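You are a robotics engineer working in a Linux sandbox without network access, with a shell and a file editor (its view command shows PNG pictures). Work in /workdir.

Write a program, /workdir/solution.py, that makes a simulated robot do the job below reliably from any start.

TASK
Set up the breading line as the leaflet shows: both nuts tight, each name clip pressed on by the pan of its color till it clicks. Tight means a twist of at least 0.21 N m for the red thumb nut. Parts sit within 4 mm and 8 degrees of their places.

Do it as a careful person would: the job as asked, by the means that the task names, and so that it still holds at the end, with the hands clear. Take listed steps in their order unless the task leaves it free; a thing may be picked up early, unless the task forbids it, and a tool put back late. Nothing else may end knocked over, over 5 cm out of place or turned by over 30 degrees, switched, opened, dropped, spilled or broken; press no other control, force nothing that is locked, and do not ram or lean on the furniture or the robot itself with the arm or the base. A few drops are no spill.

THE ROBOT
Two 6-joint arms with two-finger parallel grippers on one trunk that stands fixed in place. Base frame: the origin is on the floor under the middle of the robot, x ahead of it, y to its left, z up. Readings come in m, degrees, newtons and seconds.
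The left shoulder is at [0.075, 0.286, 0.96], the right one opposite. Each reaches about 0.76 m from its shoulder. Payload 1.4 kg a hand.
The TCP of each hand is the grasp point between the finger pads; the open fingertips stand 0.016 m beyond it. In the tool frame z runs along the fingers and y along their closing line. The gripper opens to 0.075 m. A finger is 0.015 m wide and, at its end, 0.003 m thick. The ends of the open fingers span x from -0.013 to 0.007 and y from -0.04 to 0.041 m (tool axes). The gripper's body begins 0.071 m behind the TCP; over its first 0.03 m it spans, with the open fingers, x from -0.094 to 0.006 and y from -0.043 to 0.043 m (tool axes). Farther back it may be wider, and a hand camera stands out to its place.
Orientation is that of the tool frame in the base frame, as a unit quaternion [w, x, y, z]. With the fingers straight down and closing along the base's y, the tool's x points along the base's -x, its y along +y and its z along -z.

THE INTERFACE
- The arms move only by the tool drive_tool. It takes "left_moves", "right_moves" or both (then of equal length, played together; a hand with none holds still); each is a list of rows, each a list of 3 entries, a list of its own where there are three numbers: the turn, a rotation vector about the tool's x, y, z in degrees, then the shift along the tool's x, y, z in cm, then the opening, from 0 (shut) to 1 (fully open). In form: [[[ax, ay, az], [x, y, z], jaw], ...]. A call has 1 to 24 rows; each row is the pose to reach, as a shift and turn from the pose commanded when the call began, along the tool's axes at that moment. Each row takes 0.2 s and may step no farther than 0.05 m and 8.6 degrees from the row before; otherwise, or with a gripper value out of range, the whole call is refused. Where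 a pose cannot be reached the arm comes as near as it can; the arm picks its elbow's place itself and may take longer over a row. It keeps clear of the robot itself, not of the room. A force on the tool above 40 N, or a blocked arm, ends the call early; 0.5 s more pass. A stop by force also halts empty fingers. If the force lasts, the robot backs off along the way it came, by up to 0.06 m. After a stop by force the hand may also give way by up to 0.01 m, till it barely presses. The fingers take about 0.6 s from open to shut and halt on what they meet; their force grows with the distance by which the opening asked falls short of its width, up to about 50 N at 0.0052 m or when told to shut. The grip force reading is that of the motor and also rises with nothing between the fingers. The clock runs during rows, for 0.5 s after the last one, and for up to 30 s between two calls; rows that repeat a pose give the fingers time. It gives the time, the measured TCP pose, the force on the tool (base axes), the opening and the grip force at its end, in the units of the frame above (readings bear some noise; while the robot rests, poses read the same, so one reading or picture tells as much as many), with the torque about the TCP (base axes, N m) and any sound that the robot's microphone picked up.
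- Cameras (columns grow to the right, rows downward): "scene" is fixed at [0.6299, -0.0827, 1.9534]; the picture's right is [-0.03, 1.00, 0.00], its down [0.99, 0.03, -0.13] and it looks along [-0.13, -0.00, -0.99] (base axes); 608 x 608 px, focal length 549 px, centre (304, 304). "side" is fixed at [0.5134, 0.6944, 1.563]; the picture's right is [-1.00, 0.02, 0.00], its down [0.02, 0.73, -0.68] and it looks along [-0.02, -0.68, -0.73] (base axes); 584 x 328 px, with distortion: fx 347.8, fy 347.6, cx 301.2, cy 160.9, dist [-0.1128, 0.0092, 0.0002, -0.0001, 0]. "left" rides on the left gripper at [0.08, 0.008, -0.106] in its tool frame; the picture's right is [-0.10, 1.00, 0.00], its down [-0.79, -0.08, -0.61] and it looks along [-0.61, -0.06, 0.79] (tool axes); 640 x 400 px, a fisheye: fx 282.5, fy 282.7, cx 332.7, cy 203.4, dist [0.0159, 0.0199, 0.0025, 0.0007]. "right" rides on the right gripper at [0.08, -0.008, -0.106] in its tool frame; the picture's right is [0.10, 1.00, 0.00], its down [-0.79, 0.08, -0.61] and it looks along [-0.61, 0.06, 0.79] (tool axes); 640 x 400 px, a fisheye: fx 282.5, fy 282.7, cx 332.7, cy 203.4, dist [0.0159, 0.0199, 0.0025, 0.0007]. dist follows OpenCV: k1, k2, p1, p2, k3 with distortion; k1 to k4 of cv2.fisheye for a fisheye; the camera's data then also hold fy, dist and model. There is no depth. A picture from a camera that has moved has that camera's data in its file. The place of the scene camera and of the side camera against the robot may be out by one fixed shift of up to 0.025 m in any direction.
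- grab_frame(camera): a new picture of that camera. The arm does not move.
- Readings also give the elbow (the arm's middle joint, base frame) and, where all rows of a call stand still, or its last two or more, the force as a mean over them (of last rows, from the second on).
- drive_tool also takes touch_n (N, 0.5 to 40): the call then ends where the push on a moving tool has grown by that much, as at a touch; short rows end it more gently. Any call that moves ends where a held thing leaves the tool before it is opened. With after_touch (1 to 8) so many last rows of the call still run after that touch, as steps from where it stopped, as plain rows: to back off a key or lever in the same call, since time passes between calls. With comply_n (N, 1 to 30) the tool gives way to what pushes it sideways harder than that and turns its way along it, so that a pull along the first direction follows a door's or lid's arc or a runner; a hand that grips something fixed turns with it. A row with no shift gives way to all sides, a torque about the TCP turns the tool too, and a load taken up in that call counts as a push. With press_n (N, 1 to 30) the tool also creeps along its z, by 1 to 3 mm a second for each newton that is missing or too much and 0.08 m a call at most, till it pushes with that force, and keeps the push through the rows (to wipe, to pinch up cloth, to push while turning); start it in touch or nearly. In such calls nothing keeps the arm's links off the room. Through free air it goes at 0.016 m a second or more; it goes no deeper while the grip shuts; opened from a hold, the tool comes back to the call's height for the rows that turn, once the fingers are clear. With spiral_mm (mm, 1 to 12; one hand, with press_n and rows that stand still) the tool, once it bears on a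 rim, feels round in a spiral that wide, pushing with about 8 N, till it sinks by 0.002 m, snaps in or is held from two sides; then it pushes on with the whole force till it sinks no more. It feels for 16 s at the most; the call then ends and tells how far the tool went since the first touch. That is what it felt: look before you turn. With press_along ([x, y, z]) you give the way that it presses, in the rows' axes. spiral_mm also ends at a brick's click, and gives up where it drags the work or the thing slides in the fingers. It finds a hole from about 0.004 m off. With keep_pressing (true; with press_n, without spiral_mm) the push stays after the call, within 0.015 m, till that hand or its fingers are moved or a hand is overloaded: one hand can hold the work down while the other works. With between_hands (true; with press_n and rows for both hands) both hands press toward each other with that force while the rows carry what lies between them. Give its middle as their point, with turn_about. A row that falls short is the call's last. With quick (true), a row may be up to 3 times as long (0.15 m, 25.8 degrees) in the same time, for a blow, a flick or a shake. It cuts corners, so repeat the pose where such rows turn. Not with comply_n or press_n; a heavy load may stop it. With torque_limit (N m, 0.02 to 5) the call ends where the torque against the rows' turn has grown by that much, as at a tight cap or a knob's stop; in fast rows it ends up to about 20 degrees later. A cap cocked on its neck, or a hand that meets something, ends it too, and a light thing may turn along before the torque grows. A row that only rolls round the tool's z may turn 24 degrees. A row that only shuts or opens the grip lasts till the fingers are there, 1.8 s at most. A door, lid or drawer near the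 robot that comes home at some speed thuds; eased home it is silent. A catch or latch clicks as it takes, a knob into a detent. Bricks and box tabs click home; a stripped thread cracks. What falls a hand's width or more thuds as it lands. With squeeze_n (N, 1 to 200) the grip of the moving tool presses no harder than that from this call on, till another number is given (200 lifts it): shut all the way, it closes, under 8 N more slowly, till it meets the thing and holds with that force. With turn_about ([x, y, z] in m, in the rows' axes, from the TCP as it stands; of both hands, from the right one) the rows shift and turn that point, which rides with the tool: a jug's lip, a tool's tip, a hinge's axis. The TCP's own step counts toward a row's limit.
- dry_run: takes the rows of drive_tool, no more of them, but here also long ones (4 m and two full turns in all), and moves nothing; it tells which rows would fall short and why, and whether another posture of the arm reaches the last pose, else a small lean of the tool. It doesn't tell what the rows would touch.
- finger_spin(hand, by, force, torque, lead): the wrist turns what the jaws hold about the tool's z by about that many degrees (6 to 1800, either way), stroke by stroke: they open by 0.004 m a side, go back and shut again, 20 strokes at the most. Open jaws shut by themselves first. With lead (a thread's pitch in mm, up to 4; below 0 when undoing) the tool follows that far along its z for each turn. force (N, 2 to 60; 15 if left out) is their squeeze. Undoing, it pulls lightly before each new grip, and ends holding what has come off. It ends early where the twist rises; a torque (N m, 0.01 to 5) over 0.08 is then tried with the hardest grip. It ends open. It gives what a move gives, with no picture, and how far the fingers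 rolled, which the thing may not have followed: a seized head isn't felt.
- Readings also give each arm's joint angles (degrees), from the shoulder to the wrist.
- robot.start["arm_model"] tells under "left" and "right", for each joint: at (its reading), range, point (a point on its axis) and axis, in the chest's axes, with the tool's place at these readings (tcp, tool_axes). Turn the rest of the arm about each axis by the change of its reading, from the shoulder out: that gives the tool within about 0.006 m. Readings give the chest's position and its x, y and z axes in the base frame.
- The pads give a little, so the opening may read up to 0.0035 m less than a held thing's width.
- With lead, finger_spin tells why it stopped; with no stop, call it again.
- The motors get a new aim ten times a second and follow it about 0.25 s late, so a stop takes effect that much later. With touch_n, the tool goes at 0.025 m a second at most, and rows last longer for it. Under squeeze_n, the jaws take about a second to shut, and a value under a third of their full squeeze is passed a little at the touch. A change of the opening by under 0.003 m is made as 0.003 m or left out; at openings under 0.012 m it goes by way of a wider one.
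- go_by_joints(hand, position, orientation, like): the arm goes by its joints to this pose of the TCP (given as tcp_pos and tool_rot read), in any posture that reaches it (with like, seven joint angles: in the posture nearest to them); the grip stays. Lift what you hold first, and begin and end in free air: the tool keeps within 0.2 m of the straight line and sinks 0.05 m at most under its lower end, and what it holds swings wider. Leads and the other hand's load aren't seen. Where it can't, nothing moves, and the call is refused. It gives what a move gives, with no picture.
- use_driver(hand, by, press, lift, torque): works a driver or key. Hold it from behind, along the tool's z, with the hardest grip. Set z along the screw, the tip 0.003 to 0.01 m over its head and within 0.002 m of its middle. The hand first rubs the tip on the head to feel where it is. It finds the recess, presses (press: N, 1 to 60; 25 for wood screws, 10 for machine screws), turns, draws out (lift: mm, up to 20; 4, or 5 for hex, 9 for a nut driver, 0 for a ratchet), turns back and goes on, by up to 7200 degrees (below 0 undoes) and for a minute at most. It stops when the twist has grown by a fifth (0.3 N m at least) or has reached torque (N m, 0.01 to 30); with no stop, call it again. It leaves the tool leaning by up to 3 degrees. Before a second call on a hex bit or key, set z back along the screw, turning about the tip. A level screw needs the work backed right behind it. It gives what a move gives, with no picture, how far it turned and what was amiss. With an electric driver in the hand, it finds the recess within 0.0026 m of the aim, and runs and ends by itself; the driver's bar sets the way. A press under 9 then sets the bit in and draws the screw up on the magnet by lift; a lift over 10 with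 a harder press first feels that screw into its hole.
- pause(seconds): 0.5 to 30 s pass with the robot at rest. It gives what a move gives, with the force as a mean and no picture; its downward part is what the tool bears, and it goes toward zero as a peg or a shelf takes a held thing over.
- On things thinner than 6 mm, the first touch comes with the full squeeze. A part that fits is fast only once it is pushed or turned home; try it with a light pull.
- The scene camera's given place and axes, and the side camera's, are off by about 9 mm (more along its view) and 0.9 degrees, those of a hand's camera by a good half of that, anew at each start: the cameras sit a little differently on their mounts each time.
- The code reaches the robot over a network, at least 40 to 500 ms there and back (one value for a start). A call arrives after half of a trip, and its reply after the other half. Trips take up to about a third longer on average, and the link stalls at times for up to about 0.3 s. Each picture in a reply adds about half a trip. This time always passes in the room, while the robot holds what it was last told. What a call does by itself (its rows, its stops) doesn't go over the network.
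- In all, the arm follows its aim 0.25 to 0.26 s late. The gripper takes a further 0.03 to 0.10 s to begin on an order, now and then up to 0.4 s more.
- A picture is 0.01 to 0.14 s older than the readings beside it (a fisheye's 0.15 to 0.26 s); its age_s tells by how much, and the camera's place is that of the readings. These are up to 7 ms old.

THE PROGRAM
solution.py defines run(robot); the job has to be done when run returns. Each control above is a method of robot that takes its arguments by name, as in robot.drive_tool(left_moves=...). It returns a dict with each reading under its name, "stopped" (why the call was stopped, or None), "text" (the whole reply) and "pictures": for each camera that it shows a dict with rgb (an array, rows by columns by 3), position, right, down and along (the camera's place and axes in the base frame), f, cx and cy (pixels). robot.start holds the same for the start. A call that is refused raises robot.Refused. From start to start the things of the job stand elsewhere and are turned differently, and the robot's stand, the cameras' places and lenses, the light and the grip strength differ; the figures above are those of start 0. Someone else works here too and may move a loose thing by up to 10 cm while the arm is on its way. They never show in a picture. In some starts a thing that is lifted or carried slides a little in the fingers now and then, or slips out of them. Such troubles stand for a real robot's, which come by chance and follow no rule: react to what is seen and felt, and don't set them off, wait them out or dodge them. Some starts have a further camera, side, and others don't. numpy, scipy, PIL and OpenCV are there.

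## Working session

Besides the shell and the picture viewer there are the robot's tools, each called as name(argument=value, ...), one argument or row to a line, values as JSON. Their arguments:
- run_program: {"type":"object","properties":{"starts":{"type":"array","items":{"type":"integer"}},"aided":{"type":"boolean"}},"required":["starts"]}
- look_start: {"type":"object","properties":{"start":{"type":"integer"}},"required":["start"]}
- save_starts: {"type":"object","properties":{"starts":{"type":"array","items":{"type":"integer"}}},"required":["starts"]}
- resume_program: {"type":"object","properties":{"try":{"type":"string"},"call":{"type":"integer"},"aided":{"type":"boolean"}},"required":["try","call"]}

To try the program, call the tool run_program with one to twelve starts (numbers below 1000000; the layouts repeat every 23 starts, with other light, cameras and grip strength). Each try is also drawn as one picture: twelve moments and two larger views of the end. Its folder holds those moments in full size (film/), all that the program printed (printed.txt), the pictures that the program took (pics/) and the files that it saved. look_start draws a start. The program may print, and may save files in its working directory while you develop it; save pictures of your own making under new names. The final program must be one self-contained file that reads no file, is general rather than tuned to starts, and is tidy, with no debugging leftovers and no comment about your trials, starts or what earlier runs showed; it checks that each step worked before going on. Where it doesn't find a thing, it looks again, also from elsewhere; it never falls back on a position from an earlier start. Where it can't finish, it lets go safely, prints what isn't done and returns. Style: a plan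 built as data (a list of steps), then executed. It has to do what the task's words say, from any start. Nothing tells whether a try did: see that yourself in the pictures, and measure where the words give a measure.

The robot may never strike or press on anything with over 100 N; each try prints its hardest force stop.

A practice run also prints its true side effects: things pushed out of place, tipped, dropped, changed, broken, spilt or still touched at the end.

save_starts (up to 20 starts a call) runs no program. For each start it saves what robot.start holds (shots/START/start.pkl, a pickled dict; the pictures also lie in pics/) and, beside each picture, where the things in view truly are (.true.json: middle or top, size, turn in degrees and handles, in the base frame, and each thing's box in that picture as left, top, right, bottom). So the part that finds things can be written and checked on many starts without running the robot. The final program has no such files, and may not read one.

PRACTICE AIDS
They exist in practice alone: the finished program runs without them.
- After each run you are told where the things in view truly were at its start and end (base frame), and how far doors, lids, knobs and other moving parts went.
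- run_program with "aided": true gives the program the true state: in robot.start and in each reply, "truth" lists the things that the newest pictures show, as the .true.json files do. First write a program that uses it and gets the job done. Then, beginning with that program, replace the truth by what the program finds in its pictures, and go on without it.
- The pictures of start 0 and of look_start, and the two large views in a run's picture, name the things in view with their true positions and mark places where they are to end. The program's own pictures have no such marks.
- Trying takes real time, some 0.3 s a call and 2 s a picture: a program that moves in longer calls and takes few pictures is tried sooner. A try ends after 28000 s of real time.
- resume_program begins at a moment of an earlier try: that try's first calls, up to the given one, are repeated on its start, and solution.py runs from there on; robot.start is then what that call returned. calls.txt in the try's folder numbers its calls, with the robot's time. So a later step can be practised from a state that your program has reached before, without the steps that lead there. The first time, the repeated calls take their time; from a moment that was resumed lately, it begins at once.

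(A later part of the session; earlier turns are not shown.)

```bash
cd /workdir; cat src/i_world.py src/j_terrain.py src/k_choose.py
```

```text
# ---------------------------------------------------------------- what is where

SURVEYED = spread(3, 0.3, 0.2, 2)
RESTING = spread(0.25, 0.05, 0.03, 0.12)
SEEN = 0.3


class Part(Body):
    def __init__(self, name, kind, colour):
        super().__init__(name, kind.shape, None, SURVEYED)
        self.kind, self.colour = kind, colour
        self.holder = self.in_hand = self.seat = None

    def confirm(self):
        """Makes sure that the last picture showed the part where it is taken to be."""
        if self.agreement < SEEN:
            raise Trouble(f"the {self.name} is not where it was expected")


class World:
    """The parts' poses, kept up to date from the scene camera and the hands' cameras."""

    def __init__(self, robot):
        self.robot = robot
        self.parts = {name: Part(name, kind, colour) for name, kind, colour in PARTS}
        self.frame = self.parts["frame"]
        self.scene_camera = None
        self.arms = [Arm(robot, hand) for hand in SIDE]

    def seated(self):
        return [part for part in self.parts.values() if part.seat]

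    def loose(self):
        """The parts that stand on the table, but for the frame."""
        return [part for part in self.parts.values() if not part.carrier and part is not self.frame]

    def things(self, without=None):
        things = [(part.shape, part.pose) for part in self.parts.values() if part is not without and not part.holder]
        return things + [(LEAFLET, self.leaflet @ pose((0, -0.04, 0)))]

    def terrain(self, without=None):
        return Terrain(self.things(without))

    def floor_room(self, poses, part, frames=()):
        """How far a part at each of the poses would be from other things, and from the frame at further poses."""
        free = np.ones(TERRAIN_SIZE, np.uint8)
        for shape, at in self.things(without=part) + [(FRAME.shape, at) for at in frames]:
            paint(free, apply(at, shape.points), 0)
        cells = cells_of(placed(poses, part.kind.footprint))
        return cv2.distanceTransform(free, cv2.DIST_L2, 3)[cells[..., 0], cells[..., 1]].min(-1) * MM

    def over_table(self, poses, part):
        """Whether a part at each of the poses would stand where the table is known to be."""
        cells = cells_of(placed(poses, part.kind.footprint))
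        return self.table[cells[..., 0], cells[..., 1]].all(-1)

    def outline_table(self):
        """The table is known to lie under the parts and between them."""
        points = np.vstack([apply(part.pose, part.kind.footprint) for part in self.parts.values()])
        self.table = paint(np.zeros(TERRAIN_SIZE, np.uint8), points, 1)

    def move_frame(self, to):
        shift = to @ inverse(self.frame.pose)
        for part in self.parts.values():
            if part is self.frame or part.carrier == "frame":
                part.pose = shift @ part.pose

    def scene_view(self):
        return View(self.robot.grab_frame(camera="scene")["pictures"]["scene"])

    def survey(self):
        """Finds all parts in the scene camera's picture, and by their sizes that camera's height."""
        view = self.scene_view()
        self.frame.pose, _, camera = Chart(view, view.stated).find(FRAME, STEEL, [], TABLE, spread(0, 20, 0, 0))
        chart = Chart(view, camera)
        self.leaflet = chart.find_leaflet(self.frame.pose).pose
        self.find_loose(chart)
        for part in self.parts.values():
            part.doubt(spread(8, 0.2, 0.1, 2))
        fit = Fit(view, camera, np.diag(spread(0, 6, 0.4, 0) ** 2), list(self.parts.values())).solve()
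        self.scene_camera = fit.camera
        for part in self.parts.values():
            part.doubt(SURVEYED)
        self.frame.doubt(RESTING)
        self.outline_table()

    def find_loose(self, chart):
        others = [(LEAFLET, self.leaflet)] + [(part.shape, part.pose) for part in self.parts.values() if part not in self.loose()]
        for part in self.loose():
            found, part.mark, _ = chart.find(part.kind, part.colour, others)
            if part.mark > 0.35 or part.pose is None:
                part.pose = found
            part.doubt(SURVEYED)
            others.append((part.shape, part.pose))

    def survey_again(self):
        """Finds the frame and the loose parts anew, since any of them may have been moved."""
        view = self.scene_view()
        chart = Chart(view, self.scene_camera)
        self.frame.doubt(spread(8, 0.2, 0.1, 4))
        Fit(view, self.scene_camera, np.zeros((6, 6)), [part for part in self.parts.values() if part not in self.loose()]).solve(True)
        if self.frame.agreement < SEEN:
            self.move_frame(chart.find(FRAME, STEEL, [])[0])
        self.frame.doubt(SURVEYED)
        self.find_loose(chart)

    def look(self, arm, search=False):
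        """Updates the arm's true pose and the parts' from a picture of the hand's camera."""
        view = arm.picture()
        mask_gripper(view, arm.mount, arm.opening)
        camera, cov, _ = arm.camera_belief()
        bodies = [part for part in self.parts.values() if part.holder in (None, arm)]
        for part in bodies:
            part.cov[:6, :6] += np.diag(RESTING ** 2)
            if part.holder:
                part.pose = camera @ inverse(arm.mount) @ part.in_hand
        fit = Fit(view, camera, cov, bodies).solve(search)
        arm.learn_camera(fit.camera, fit.cov[:6, :6])
        for part in bodies:
            if part.holder:
                part.in_hand = inverse(arm.tool) @ part.pose
        return fit


# ---------------------------------------------------------------- keeping the hand clear

MARGINS = (1, 2, 3, 5, 7, 10, 14, 20)
TERRAIN_ORIGIN, TERRAIN_SIZE = np.array([-0.1, -0.95]), (1200, 1900)


def cells_of(points):
    cells = ((points[..., :2] - TERRAIN_ORIGIN) / MM + 0.5).astype(np.int32)
    return cells.clip(0, np.subtract(TERRAIN_SIZE, 1))


def paint(image, points, value):
    """Fills the convex hull of points on a map with cells of 1 mm."""
    return cv2.fillConvexPoly(image, cv2.convexHull(cells_of(points)[:, ::-1].astype(np.int32)), value)


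def placed(poses, points):
    """The points at each of the poses."""
    return points @ np.swapaxes(poses[..., :3, :3], -1, -2) + poses[..., None, :3, 3]


class Terrain:
    """The height of what stands on the table, grown sideways by each of the margins."""

    def __init__(self, things):
        tops = []
        for shape, at in things:
            solids = [list(itertools.product(*box)) for box in np.stack([shape.low, shape.high], -1)]
            solids += [np.vstack([ring(x, y, z, radius) for z in ends]) for x, y, radius, *ends in shape.posts]
            tops += [apply(at, corners) for corners in solids]
        heights = np.full(TERRAIN_SIZE, TABLE, np.float32)
        for corners in sorted(tops, key=lambda corners: corners[:, 2].max()):
            paint(heights, corners, float(corners[:, 2].max()))
        self.layers = []
        for step in np.diff((0, *MARGINS)):
            heights = cv2.dilate(heights, cv2.getStructuringElement(cv2.MORPH_ELLIPSE, (2 * step + 1,) * 2))
            self.layers.append(heights)
        self.layers = np.array(self.layers)

    def headroom(self, poses, cloud, extra=0):
        """For each pose, how high a cloud stays over the terrain, with its margins so many levels wider."""
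        points, levels = placed(poses, cloud[0]), cloud[1]
        cells = cells_of(points)
        ground = self.layers[np.minimum(levels + extra, len(MARGINS) - 1), cells[..., 0], cells[..., 1]]
        return (points[..., 2] - ground - levels * MM).min(-1)


@functools.cache
def hand_cloud(opening_mm):
    """Points on the gripper and its camera, with the level of margin that each needs."""
    pieces = [*gripper_pieces(opening_mm * MM), *(np.array(list(itertools.product(*box))) * MM for box in CAMERA)]
    points = np.vstack([fill(corners, count) for corners, count in zip(pieces, (6, 4, 4, 3) * 2 + (7, 4, 3, 4))])
    points = points[np.unique((points / 0.003).round(), axis=0, return_index=True)[1]]
    return points, np.digitize(-points[:, 2], np.array([0, 15, 35, 55]) * MM)


# ---------------------------------------------------------------- choosing arms, grasps and places

FINGER_ROOM, RELEASE_ROOM = 0.012, 0.007
HANDLING_COST, TOWING_COST = 4, 2
DECK_SPOTS = [pose(np.array([x, y, DECK]) * MM, rot_z(yaw))
              for x, ys in ((-143, (-35, 0, 35)), (-52.5, (-60, 0, 60)), (52.5, (-60, 0, 60)), (175, (-60, 0, 60)))
              for y in ys for yaw in (-90, 90)]
STROKE_HEADINGS, STROKE_PITCHES = np.arange(-270, 270, 6), (0, 15, 28, 35, 41, 46, 50)
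STROKE_HEIGHT, STROKE_OPENING, LONGEST_STROKE = 0.016, 0.037, 90
STROKES = np.array([[hand_pose(EZ * STROKE_HEIGHT, heading, pitch) for heading in STROKE_HEADINGS]
                    for pitch in STROKE_PITCHES])
FRICTION_RADIUS = 0.19

Way = collections.namedtuple("Way", "cost arm grasp twist spot")
Tow = collections.namedtuple("Tow", "arm grasp shift frames blockers")


def reach_cost(arm, tools):
    """How awkward it is for the arm to come down to each of the poses; infinite where it cannot."""
    cost = 0
    for height in (0, 0.04):
        joints, spare = arm.joints_for(tools + np.outer((0, 0, height, 0), (0, 0, 0, 1)))
        room = np.minimum(joints - JOINT_RANGE[:, 0], JOINT_RANGE[:, 1] - joints).min(-1)
        cost = cost + np.where((spare > 0.004) & (room > 5), np.exp(1 - spare / 0.012) + np.exp(1 - room / 8), np.inf)
    return cost


def clearance_cost(terrain, tools, openings):
    """How tight it is around the gripper at each of the poses; infinite where it would touch."""
    openings = np.broadcast_to(np.minimum(openings, FULL_OPENING) / MM, tools.shape[:-2]).round().ravel()
    flat, cost = tools.reshape(-1, 4, 4), np.full(len(openings), np.inf)
    for opening, first in itertools.product(set(openings), range(0, len(flat), 1000)):
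        clear = first + np.flatnonzero(openings[first:first + 1000] == opening)
        for extra, price in enumerate((3, 1.2, 0.4, 0)):
            clear = clear[terrain.headroom(flat[clear], hand_cloud(opening), extra) > 0.5 * MM]
            cost[clear] = price
    return cost.reshape(tools.shape[:-2])


def tool_costs(arms, terrain, tools, openings, wanted=True):
    """For each arm, the cost of having its hand at each of the poses."""
    costs = np.where(wanted, [reach_cost(arm, tools) for arm in arms], np.inf)
    usable = np.isfinite(costs).any(0)
    costs[:, usable] += clearance_cost(terrain, tools[usable], np.broadcast_to(openings, usable.shape)[usable])
    return costs


def finger_room(twist):
    return FINGER_ROOM + np.abs(twist) * 0.6 * MM


def pick_costs(world, part):
    """The cost of taking a part from where it is, by arm, grasp and twist."""
    kind, twists = part.kind, np.array(TWISTS)
    tools = part.pose @ kind.approaches
    turned = tools @ np.linalg.inv(kind.grasps)[:, None]
    free = world.floor_room(turned, part) > 0
    free &= (kind.period > 0) & (part.carrier is None)
    costs = tool_costs(world.arms, world.terrain(), tools, kind.widths[:, None] + finger_room(twists), free | (twists == 0))
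    return costs + kind.costs[:, None] + np.abs(twists) / 6


def seat_costs(world, part, seat, frame):
    """The cost of letting a part go at its seat, by arm and grasp, were the frame at this pose."""
    kind, riders = part.kind, [other for other in world.seated() if other is not part]
    shift = frame @ inverse(world.frame.pose)
    terrain = Terrain([(other.shape, shift @ other.pose) for other in [world.frame] + riders])
    costs = tool_costs(world.arms, terrain, frame @ seat.goals[:, None] @ kind.grasps, kind.widths + seat.room)
    return kind.any_turn((costs + seat.prices[:, None]).min(1))


def free_spots(world, part, tow):
    """Poses where a part could stand for a while: as they are now, as they are after a tow, and their costs."""
    places = np.vstack(GROUND[::6, ::6])
    spots = np.array([flat_pose(0, 0, yaw) for yaw in range(0, part.kind.period or 1, 30)])[:, None].repeat(len(places), 1)
    spots[..., :2, 3] = places
    room = world.floor_room(spots, part, tow.frames if tow else ())
    free = (room > 0.008) & world.over_table(spots, part)
    now = later = spots[free]
    costs = 2.5 * np.exp(-room[free] / 0.02)
    if part.kind is GUARD:
        decks = np.array([at for at in DECK_SPOTS if not tow or abs(at[0, 3] - FRAME.grasps[tow.grasp][0, 3]) > 0.08])
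        later = np.vstack([now, (tow.frames[-1] if tow else world.frame.pose) @ decks])
        now, costs = np.vstack([now, world.frame.pose @ decks]), np.r_[costs, np.abs(decks[:, 1, 3]) / 0.06]
    return now, later, costs + 2 * length(now[:, :2, 3] - part.pose[:2, 3]) + HANDLING_COST


def best_way(world, costs, spot=None):
    arm, grasp, twist = np.unravel_index(costs.argmin(), costs.shape)
    return Way(costs.min(), world.arms[arm], grasp, twist, spot)


def way_by_spot(world, part, picks, seats, tow=None):
    """The best way to a spot from which the part can go on to its seat, after the tow if there is one."""
    kind, openings = part.kind, part.kind.widths + FINGER_ROOM
    now, later, costs = free_spots(world, part, tow)
    things = world.things(without=part)
    terrains = Terrain(things), Terrain([(shape, tow.frames[-1] if tow and shape is FRAME.shape else at)
                                         for shape, at in things])

    def totals(down, up):
        up = up + kind.costs
        onward = np.minimum((up + seats[:, None]).min((0, 2)), up.min((0, 2)) + 5 * HANDLING_COST)
        return kind.any_turn(down), onward + (kind.any_turn(down) + picks.min(-1)[:, None]).min((0, 2))

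    best = Way(np.inf, None, 0, 0, None)
    if len(now):
        reaches = [np.array([reach_cost(arm, at[:, None] @ kind.grasps) for arm in world.arms]) for at in (now, later)]
        bounds = costs + totals(*reaches)[1]
        for batch in np.array_split(bounds.argsort(), len(now) // 30 + 1)[:12]:
            if bounds[batch[0]] >= best.cost:
                break
            down, total = totals(*[tool_costs(world.arms, terrain, at[batch, None] @ kind.grasps, openings)
                                   for terrain, at in zip(terrains, (now, later))])
            k = (total + costs[batch]).argmin()
            way = best_way(world, picks + down[:, k, :, None], now[batch[k]])._replace(cost=total[k] + costs[batch[k]])
            best = min(best, way, key=lambda way: way.cost)
    return best


def way_to_seat(world, part, seat):
    """The best way for a part toward its seat: straight there, or to a spot where it is taken anew."""
    picks, seats = pick_costs(world, part), seat_costs(world, part, seat, world.frame.pose)
    ways = [best_way(world, picks + seats[..., None])]
    if np.isfinite(picks.min()) and ways[0].cost > picks.min() + seats.min() + HANDLING_COST + 2:
        ways.append(way_by_spot(world, part, picks, seats))
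    return min(ways, key=lambda way: way.cost)


def stroke_costs(costs):
    """From the costs along STROKE_HEADINGS, those of strokes by their first heading and their span."""
    spans = np.arange(3, LONGEST_STROKE // 6 + 1)
    sums = np.cumsum(np.minimum(costs, 1e4), -1)
    first = np.arange(len(STROKE_HEADINGS) - spans[-1] - 1)
    means = (sums[..., first[:, None] + spans + 1] - sums[..., first[:, None]]) / (spans + 1)
    return means + 55 / spans, first + 1, spans


@functools.cache
def seat_tools(seats):
    """For each seat, the hand's poses there in the frame's axes, with their costs among the parts before it."""
    frame, found = flat_pose(0.5, 0, 0), []
    things = [(FRAME.shape, frame)]
    for seat in seats:
        terrain, kind = Terrain(things), seat.kind
        tools = seat.goals[:, None] @ kind.grasps
        costs = clearance_cost(terrain, frame @ tools, kind.widths + seat.room) + kind.costs + seat.prices[:, None]
        if kind is NUT:
            tools = seat.pose @ STROKES
            found.append((tools, clearance_cost(terrain, frame @ tools, STROKE_OPENING)))
        else:
            found.append((tools[costs < costs.min() + 6], costs[costs < costs.min() + 6]))
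        things.append((kind.shape, frame @ seat.pose))
    return found


def working_costs(world, seats, frames):
    """How awkward all the seats are to reach with the frame at each of these poses."""
    total = 0
    for seat, (tools, costs) in zip(seats, seat_tools(seats)):
        clear = np.isfinite(costs)
        reach = np.full((len(world.arms), len(frames), *costs.shape), np.inf)
        reach[:, :, clear] = [reach_cost(arm, frames[:, None] @ tools[clear]) + costs[clear] for arm in world.arms]
        if seat.kind is NUT:
            reach = stroke_costs(reach)[0]
        total = total + np.minimum(np.moveaxis(reach, 1, 0).reshape(len(frames), -1).min(1), 40)
    return total


def towed(frame, point, shift):
    """The frame's poses while a point of it is drawn along a straight way; it swings in behind that point."""
    frames, count = [], max(1, round(float(length(shift)) / 0.015))
    for _ in range(count):
        lever = frame[:3, :3] @ (point - (*FRAME.outline.mean(1), 0))
        swing = np.cross(lever, shift / count)[2] / (FRICTION_RADIUS ** 2 + length(lever[:2]) ** 2)
        frame = nudge(frame @ pose(point), np.r_[shift / count, 0, 0, swing]) @ pose(-point)
        frames.append(frame)
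    return np.array(frames)


def choose_tow(world, seats, fixed):
    """How best to draw the frame to where all its seats are in reach, if at all. Parts in fixed stay."""
    frame, loose = world.frame.pose, world.loose()
    grips = tool_costs(world.arms, world.terrain(), frame @ FRAME.grasps, FRAME.widths + FINGER_ROOM) + FRAME.costs
    points = (FRAME.grasps @ inverse(PINCH))[:, :3, 3].round(4)
    options = []
    for point in np.unique(points, axis=0):
        own = np.flatnonzero((points == point).all(1))
        for reach, angle in itertools.product(np.arange(0.03, 0.26, 0.02), range(140, 221, 10)):
            shift = rot_z(angle) @ EX * reach
            ends = pose(shift) @ frame @ FRAME.grasps[own]
            costs = grips[:, own] + [reach_cost(arm, ends) for arm in world.arms]
            arm, grasp = np.unravel_index(costs.argmin(), costs.shape)
            frames = towed(frame, point, shift)
            if costs.min() < 12 and world.over_table(frames[-1], world.frame):
                gaps = np.array([outside(FRAME, placed(np.linalg.inv(frames) @ part.pose, part.kind.footprint)[..., :2]).min()
                                 for part in loose])
                blockers = [part for part, room in zip(loose, gaps) if room < 0.004 + 0.04 * reach]
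                cost = TOWING_COST + 0.5 * costs.min() + 10 * reach + np.exp(-gaps.clip(0) / 0.012).sum()
                cost += sum(1000 if part in fixed else HANDLING_COST * (0.5 + part.kind.face_height / 0.05) for part in blockers)
                blockers.sort(key=lambda part: part.kind is GUARD)
                options.append((cost, Tow(world.arms[arm], own[grasp], shift, frames, blockers)))
    poses = [frame] + [tow.frames[-1] for _, tow in options]
    keys = np.round([[at[0, 3] / 0.015, at[1, 3] / 0.04, yaw_of(at) / 6] for at in poses])
    _, first, same = np.unique(keys, axis=0, return_index=True, return_inverse=True)
    totals = working_costs(world, seats, np.array(poses)[first])[same.ravel()] + ([0] + [cost for cost, _ in options])
    return options[totals.argmin() - 1][1] if totals.argmin() else None
```

```bash
cd /workdir; cat src/l_handle.py src/m_plan.py
```

```text
# ---------------------------------------------------------------- carrying parts

ROUGH = spread(3, 3, 3, 3)


def cloud_of(arm):
    """The cloud of the hand with what it holds."""
    points, levels = hand_cloud(round(max(arm.opening, arm.jaw) / MM))
    if arm.load:
        held = apply(arm.load.in_hand, arm.load.shape.points[::2])
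        points, levels = np.vstack([points, held]), np.r_[levels, np.zeros(len(held), int)]
    return points, levels


def height_to_clear(world, arm, tool, extra=5):
    """How far the hand has to be over a pose to be clear of everything there."""
    return max(0.0, -world.terrain().headroom(tool, cloud_of(arm), extra))


def rise(world, arm, more=0.005):
    """Lifts the hand gently out of what stands around it."""
    arm.line(raised(arm.tool, height_to_clear(world, arm, arm.tool) + more), STEADY)


def travel(world, arm, goal):
    """Goes to a true pose by the lowest way that is clear."""
    terrain, cloud, start = world.terrain(), cloud_of(arm), arm.tool
    for level in min(start[2, 3], goal[2, 3]) + np.arange(0, 0.25, 0.015):
        up, down = (arm.straight(end, raised(end, max(level - end[2, 3], 0))) for end in (start, goal))
        across = np.linspace(up[-1], down[-1], int(np.abs(up[-1] - down[-1]).max() / 1.5) + 2)
        if terrain.headroom(np.array([arm.tool_at(joints) for joints in across]), cloud, 4).min() > 0.012:
            break
    arm.follow(np.vstack([up[1:], down[::-1]]), BRISK)


def park(world, arms):
    for arm in arms:
        if np.abs(arm.joints - PARKED).max() > 10:
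            travel(world, arm, arm.tool_at(PARKED))


def reach_for(world, arm, part, grasp, opening):
    """Brings the open fingers round a part, guided by the hand's camera."""
    park(world, [other for other in world.arms if other is not arm])
    arm.jaw = min(opening, FULL_OPENING)
    height = height_to_clear(world, arm, part.pose @ grasp)
    travel(world, arm, raised(part.pose @ grasp, height + 0.02))
    world.look(arm, search=True)
    for over, tolerance in ((height + 0.002, SNUG * 1.5), (0, SNUG * 1.5)):
        part.confirm()
        arm.settle(raised(part.pose @ grasp, over), tolerance)
        world.look(arm)
    part.confirm()
    arm.settle(part.pose @ grasp, SNUG * 1.2)


def shut_on(arm, part, width):
    """Shuts the fingers, and makes sure that they hold something of the right width."""
    arm.grip(0, squeeze_n=part.kind.squeeze)
    if not max(width - 0.005, 0.001) < arm.opening < width + 0.004:
        raise Trouble(f"the fingers did not close on the {part.name}")


def pick(world, part, way):
    kind, arm = part.kind, way.arm
    reach_for(world, arm, part, kind.approaches[way.grasp, way.twist], kind.widths[way.grasp] + finger_room(TWISTS[way.twist]))
    shut_on(arm, part, kind.widths[way.grasp])
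    arm.load, arm.empty_bias = part, arm.bias
    part.holder, part.carrier, part.seat = arm, "camera", None
    part.in_hand = inverse(kind.grasps[way.grasp]) if way.twist else inverse(arm.tool) @ part.pose
    part.doubt(spread(2, 1.5, 2, 3) * (1.5 if way.twist else 1))
    arm.settle(raised(arm.tool, 0.015), ROUGH * 1.5, tries=3)
    world.look(arm, search=True)
    part.confirm()


def best_goal(world, arm, goals, prices, room):
    """Of some poses for the part in hand, in any of its turns, the one that suits the arm best."""
    part = arm.load
    goals = goals[:, None] @ part.kind.turns
    tools, terrain = goals @ inverse(part.in_hand), world.terrain()
    costs = np.minimum(reach_cost(arm, tools), 100) + prices[:, None]
    costs += np.minimum(clearance_cost(terrain, tools, arm.opening + room), 8)
    costs -= np.minimum(terrain.headroom(tools, hand_cloud(round((arm.opening + room) / MM))), 0) / MM
    if costs.min() > 50:
        raise Trouble(f"the {part.name} cannot be put down the way it is held")
    return goals[np.unravel_index(costs.argmin(), costs.shape)]


def carry_over(world, arm, goal, height, tolerance):
    """Brings the part in hand to a height over goal(), a pose that follows from what each picture shows."""
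    part = arm.load

    def tool(over):
        return raised(goal(), over) @ inverse(part.in_hand)

    travel(world, arm, tool(max(height, height_to_clear(world, arm, tool(0))) + 0.015))
    part.doubt(spread(2, 2, 3, 3))
    world.look(arm, search=True)
    for over in (height + 0.004, height, height, height):
        part.confirm()
        arm.settle(tool(over), tolerance * (1.5 if over > height else 1), tries=4)
        world.look(arm)
        if length(gap(tool(height), arm.tool) / (tolerance * (1, 1, 2, 1, 1, 1))) < 1.2:
            break


def let_go(world, arm, room, resting):
    """Opens the fingers, lifts them clear, and looks for the part near where it should come to rest."""
    part = arm.load
    arm.relax()
    arm.grip(max(arm.opening + room + 0.002, 0.013))
    arm.load, arm.bias, part.holder, part.pose = None, arm.empty_bias, None, resting
    part.carrier = "frame" if resting[2, 3] > TABLE + 0.003 else None
    part.doubt(spread(2, 2, 1.5, 2.5))
    rise(world, arm, 0.01)
    world.look(arm, search=True)


def set_down(world, arm, spot):
    """Stands the part in hand on the table or the frame's deck."""
    part = arm.load
    spot = best_goal(world, arm, spot[None], np.zeros(1), RELEASE_ROOM)
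    carry_over(world, arm, lambda: spot, 0.007, ROUGH)
    arm.bear(arm.straight(arm.tool, spot @ inverse(part.in_hand))[1:])
    at = arm.tool @ part.in_hand
    let_go(world, arm, RELEASE_ROOM, flat_pose(*at[:2, 3], yaw_of(at), spot[2, 3]))
    part.confirm()


def misfit(world, part, seat):
    """How far a part is from its seat: a shift and a turn in the frame's axes."""
    at = inverse(world.frame.pose) @ (part.holder.tool @ part.in_hand if part.holder else part.pose)
    miss = min((gap(at, seat.pose @ way) for way in part.kind.turns), key=lambda miss: length(miss[3:]))
    return miss * (1, 1, 1, 1, 1, part.kind.period > 0)


def insert(world, arm, seat):
    """Lowers the part in hand onto its seat, wiggles it in where it catches, and lets it go."""
    part = arm.load
    local = inverse(world.frame.pose) @ best_goal(world, arm, world.frame.pose @ seat.goals, seat.prices, seat.room)
    release = local[2, 3] - seat.pose[2, 3]
    for attempt in range(3):
        carry_over(world, arm, lambda: world.frame.pose @ local, max(seat.entry + 0.004 - release, 0.002), seat.tolerance)
        world.frame.confirm()
        arm.bear(arm.straight(arm.tool, world.frame.pose @ local @ inverse(part.in_hand))[1:])
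        entered = max(release + 0.0015, seat.entry - 0.004) if seat.snug else release + 0.005
        for push in (2, 3.5):
            if misfit(world, part, seat)[2] > entered:
                arm.wiggle(push)
                arm.relax()
        world.look(arm)
        if misfit(world, part, seat)[2] < entered + 0.001:
            break
        arm.line(raised(arm.tool, 0.01))
    else:
        raise Trouble(f"the {part.name} does not go onto its seat")
    if seat.kind is CLIP:
        press_home(world, arm, seat)
    turned = min(part.kind.turns, key=lambda way: length(gap(local, seat.pose @ way)[3:]))
    let_go(world, arm, seat.room, world.frame.pose @ seat.pose @ turned)


def press_home(world, arm, seat):
    """Pushes the clip in hand down ever harder, till it clicks."""
    joints, part = arm.joints, arm.load
    for push in (6, 10, 14, 18, 22, 26, 29):
        aim = joints + arm.bias + arm.effort(-push * EZ, joints)
        arm.send(np.linspace(arm.command, aim, 6)[1:], hold=1)
        if "click" in arm.reply["text"]:
            part.clicked = True
            break
    arm.send(np.linspace(arm.command, arm.joints + arm.bias, 10)[1:])


# ---------------------------------------------------------------- the frame and the nuts

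THREAD_PITCH = 1.3 * MM


def tow_frame(world, tow):
    """Pinches a web of the frame's deck and draws the frame along, with no more force than it takes."""
    arm, frame = tow.arm, world.frame
    reach_for(world, arm, frame, FRAME.grasps[tow.grasp], FRAME.widths[tow.grasp] + FINGER_ROOM)
    shut_on(arm, frame, FRAME.widths[tow.grasp])
    start, held = arm.tool, inverse(frame.pose) @ arm.tool
    point = (held @ inverse(PINCH))[:3, 3]
    way, total = unit(tow.shift), length(tow.shift)
    first, pull, trim, done = frame.pose, 8.0, np.zeros(6), 0.0
    while done < total - 0.004 and pull < 34:
        here, aim = (arm.joints_for(towed(first, point, way * far)[-1] @ held)[0] for far in (done, min(done + 0.012, total)))
        trim += 0.6 * (here - arm.joints)
        arm.send(np.linspace(arm.command, aim + trim + arm.bias + arm.effort(pull * way, aim), 5)[1:], hold=1)
        moved = (arm.tool @ inverse(PINCH) - start @ inverse(PINCH))[:3, 3] @ way - done
        done += moved
        pull += np.clip((0.009 - moved) / 0.005, -2, 1.5)
        world.move_frame(towed(first, point, way * done)[-1])
    arm.send(np.linspace(arm.command, arm.joints + arm.bias, 10)[1:])
    arm.grip(FRAME.widths[tow.grasp] + FINGER_ROOM)
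    frame.doubt(spread(5, 0.2, 0.1, 4))
    rise(world, arm, 0.04)
    world.look(arm, search=True)
    frame.confirm()


def screw_down(world, nut, seat):
    """Turns a nut down its stud, stroke by stroke, till the fingers meet enough twist."""
    tools = world.frame.pose @ seat.pose @ STROKES
    costs, firsts, spans = stroke_costs(tool_costs(world.arms, world.terrain(nut), tools, STROKE_OPENING))
    hand, pitch, first, span = np.unravel_index(costs.argmin(), costs.shape)
    arm, stroke = world.arms[hand], STROKES[pitch, firsts[first]:firsts[first] + spans[span] + 1][::-1]
    height, advance = misfit(world, nut, seat)[2], THREAD_PITCH * spans[span] * 6 / 360

    def find_nut():
        nut.pose = raised(world.frame.pose @ seat.pose, height)
        nut.doubt(spread(0.3, 0.7, 0.2, 0))
        world.look(arm)
        nut.confirm()
        return max(misfit(world, nut, seat)[2], 0)

    nut.pose = raised(world.frame.pose @ seat.pose, height)
    reach_for(world, arm, nut, stroke[0], STROKE_OPENING)
    twists, stalls = [], 0
    for count in range(int(0.011 / advance)):
        if count % 6 == 0:
            height = find_nut()
        path = arm.joints_for(raised(world.frame.pose @ seat.pose, height) @ stroke)[0]
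        arm.grip(0, squeeze_n=200 if stalls else 25)
        arm.bear(path[1:], -EZ * (count < 6), STEADY)
        twists.append(arm.reply[arm.hand + "_torque"][2])
        twist = twists[-1] - np.median(twists[:8])
        stalls += bool(twist > 0.13 and height < 0.0015)
        arm.jaw = STROKE_OPENING
        arm.relax()
        if stalls > 2 and twist > 0.25:
            break
        height = max(height - advance, 0)
        arm.follow(arm.joints_for(raised(world.frame.pose @ seat.pose, height) @ stroke[::-1])[0][1:], STEADY)
    find_nut()
    rise(world, arm)


# ---------------------------------------------------------------- the plan

class Seat:
    """Where one of some alike parts belongs, in mm from the frame's foot.
    entry: how far over its place the part meets its seat. releases: how far over it the part may be let go.
    snug: whether it has little play there. leans: by how many degrees it may be tipped as it goes on."""

    def __init__(self, names, place, entry, releases, snug=False, leans=(0,), room=RELEASE_ROOM):
        self.names, self.pose, self.entry = names, pose(np.multiply(place, MM)), entry * MM
        self.kind, self.snug, self.room = next(kind for name, kind, _ in PARTS if name in names), snug, room
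        self.tolerance = spread(0.9 if snug else 1.5, 1.5 if snug else 2.5, 2, 0.6 if self.kind is GUARD else 1.5)
        ways = [(raised(self.pose, height * MM) @ pose(rotation=rot_x(lean)), (lean / 7) ** 2 + (height - releases[0]) / 5)
                for height in releases for lean in leans]
        self.goals, self.prices = map(np.array, zip(*ways))


def wake(world):
    """Has each arm learn where its camera and its hand truly are, and finds the parts."""
    for arm in world.arms:
        side = SIDE[arm.hand]
        arm.resync()
        arm.swing(arm.joints_for(hand_pose((0.45, 0.32 * side, 1.12), -5 * side, 72))[0])
        arm.mount, _ = arm.find_mount()
        arm.swing(PARKED)
    world.survey()
    for arm in world.arms:
        side = SIDE[arm.hand]
        for x, y, z, heading, pitch in ((0.38, 0.3, 0.99, 0, 0), (0.42, 0.1, 0.96, -80, 10)):
            arm.swing(arm.joints_for(hand_pose((x, y * side, z), heading * side, pitch))[0])
            world.look(arm, search=True)
        arm.swing(PARKED)


def recover(world):
    """Puts down what is held, takes the hands away and finds everything anew."""
    for arm in world.arms:
        part = arm.load
        if part and arm.opening > 0.001 and part.agreement > SEEN:
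            try:
                set_down(world, arm, part.taken_from)
            except Trouble as trouble:
                print(trouble)
        if arm.load:
            arm.load, arm.bias, part.holder, part.carrier = None, arm.empty_bias, None, None
            part.pose = flat_pose(*part.pose[:2, 3], yaw_of(part.pose))
        if np.abs(arm.joints - PARKED).max() > 10:
            arm.relax()
            arm.grip(max(arm.jaw, arm.opening + 0.008))
            rise(world, arm, 0.02)
    park(world, world.arms)
    world.survey_again()


def move(world, part, way, seat=None):
    part.taken_from = part.pose
    pick(world, part, way)
    if way.spot is None:
        insert(world, way.arm, seat)
    else:
        set_down(world, way.arm, way.spot)


def bring_frame(world):
    """Takes one step toward having the frame within easy reach. Tells whether it is there."""
    fixed = []
    while tow := choose_tow(world, SEATS, fixed):
        for part in tow.blockers:
            seats = [seat_costs(world, part, seat, tow.frames[-1]) for seat in SEATS if part.name in seat.names]
            way = way_by_spot(world, part, pick_costs(world, part), np.min(seats, 0), tow)
            if not np.isfinite(way.cost):
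                fixed.append(part)
                break
            move(world, part, way)
        else:
            tow_frame(world, tow)
            return False
    return True


def fit_parts(world, seats):
    """Takes one step toward having a part on each of the seats. Tells whether they all have one."""
    empty = [seat for seat in seats if not any(part.seat is seat for part in world.parts.values())]
    options = [(way_to_seat(world, world.parts[name], seat), world.parts[name], seat)
               for seat in empty for name in seat.names if not world.parts[name].seat]
    if not options:
        return True
    way, part, seat = min(options, key=lambda option: option[0].cost)
    if not np.isfinite(way.cost):
        raise Trouble(f"the {part.name} cannot be reached")
    move(world, part, way, seat)
    if way.spot is None:
        part.confirm()
        if seat.kind is NUT:
            screw_down(world, part, seat)
        miss = misfit(world, part, seat)
        if length(miss[:3]) > 0.004 or length(miss[3:]) > 6 * DEG:
            raise Trouble(f"the {part.name} does not sit right")
        part.seat = seat
    return False


NUTS, BRIDGES = ("nut 1", "nut 2"), ("bridge 1", "bridge 2")
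PLAN = [
    ("splash guard", [Seat(["guard"], (0, STUD_Y, DECK), 18, [8], True, range(-24, 25, 4), 0.018)]),
    ("thumb nuts", [Seat(NUTS, (x, STUD_Y, 64), 12, [6], True) for x in (-STUD_X, STUD_X)]),
    ("pans", [Seat([name], (x, 0, 10), 48, [12, 18, 24])
              for name, x in zip(("white pan", "yellow pan", "orange pan"), WINDOWS)]),
    ("grids", [Seat([name], (x, 0, 12), 48, [2, 9, 16, 23]) for name, x in zip(("sifting grid", "draining grid"), WINDOWS)]),
    ("drip bridges", [Seat(BRIDGES, (x, 0, 49.5), 10.5, [1]) for x in (-52.5, 52.5)]),
    ("name clips", [Seat([name], (x, RIB_Y, DECK), 5.5, [1], True)
                    for name, x in zip(("starch clip", "egg clip", "crumbs clip"), WINDOWS)]),
    ("fork cup", [Seat(["cup"], (*CUP_HOLE, FLOOR), 53, [2, 12, 22])]),
]
SEATS = tuple(seat for _, seats in PLAN for seat in seats)


def carry_out(world, title, step, *arguments):
    """Repeats a step till it reports its end, and recovers from troubles on the way."""
    troubles = 0
    for _ in range(12):
        try:
            if step(world, *arguments):
                return True
        except (Trouble, world.robot.Refused) as trouble:
            print(f"{title}: {trouble}")
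            recover(world)
            troubles += 1
            if troubles > 1:
                break
    return False
```

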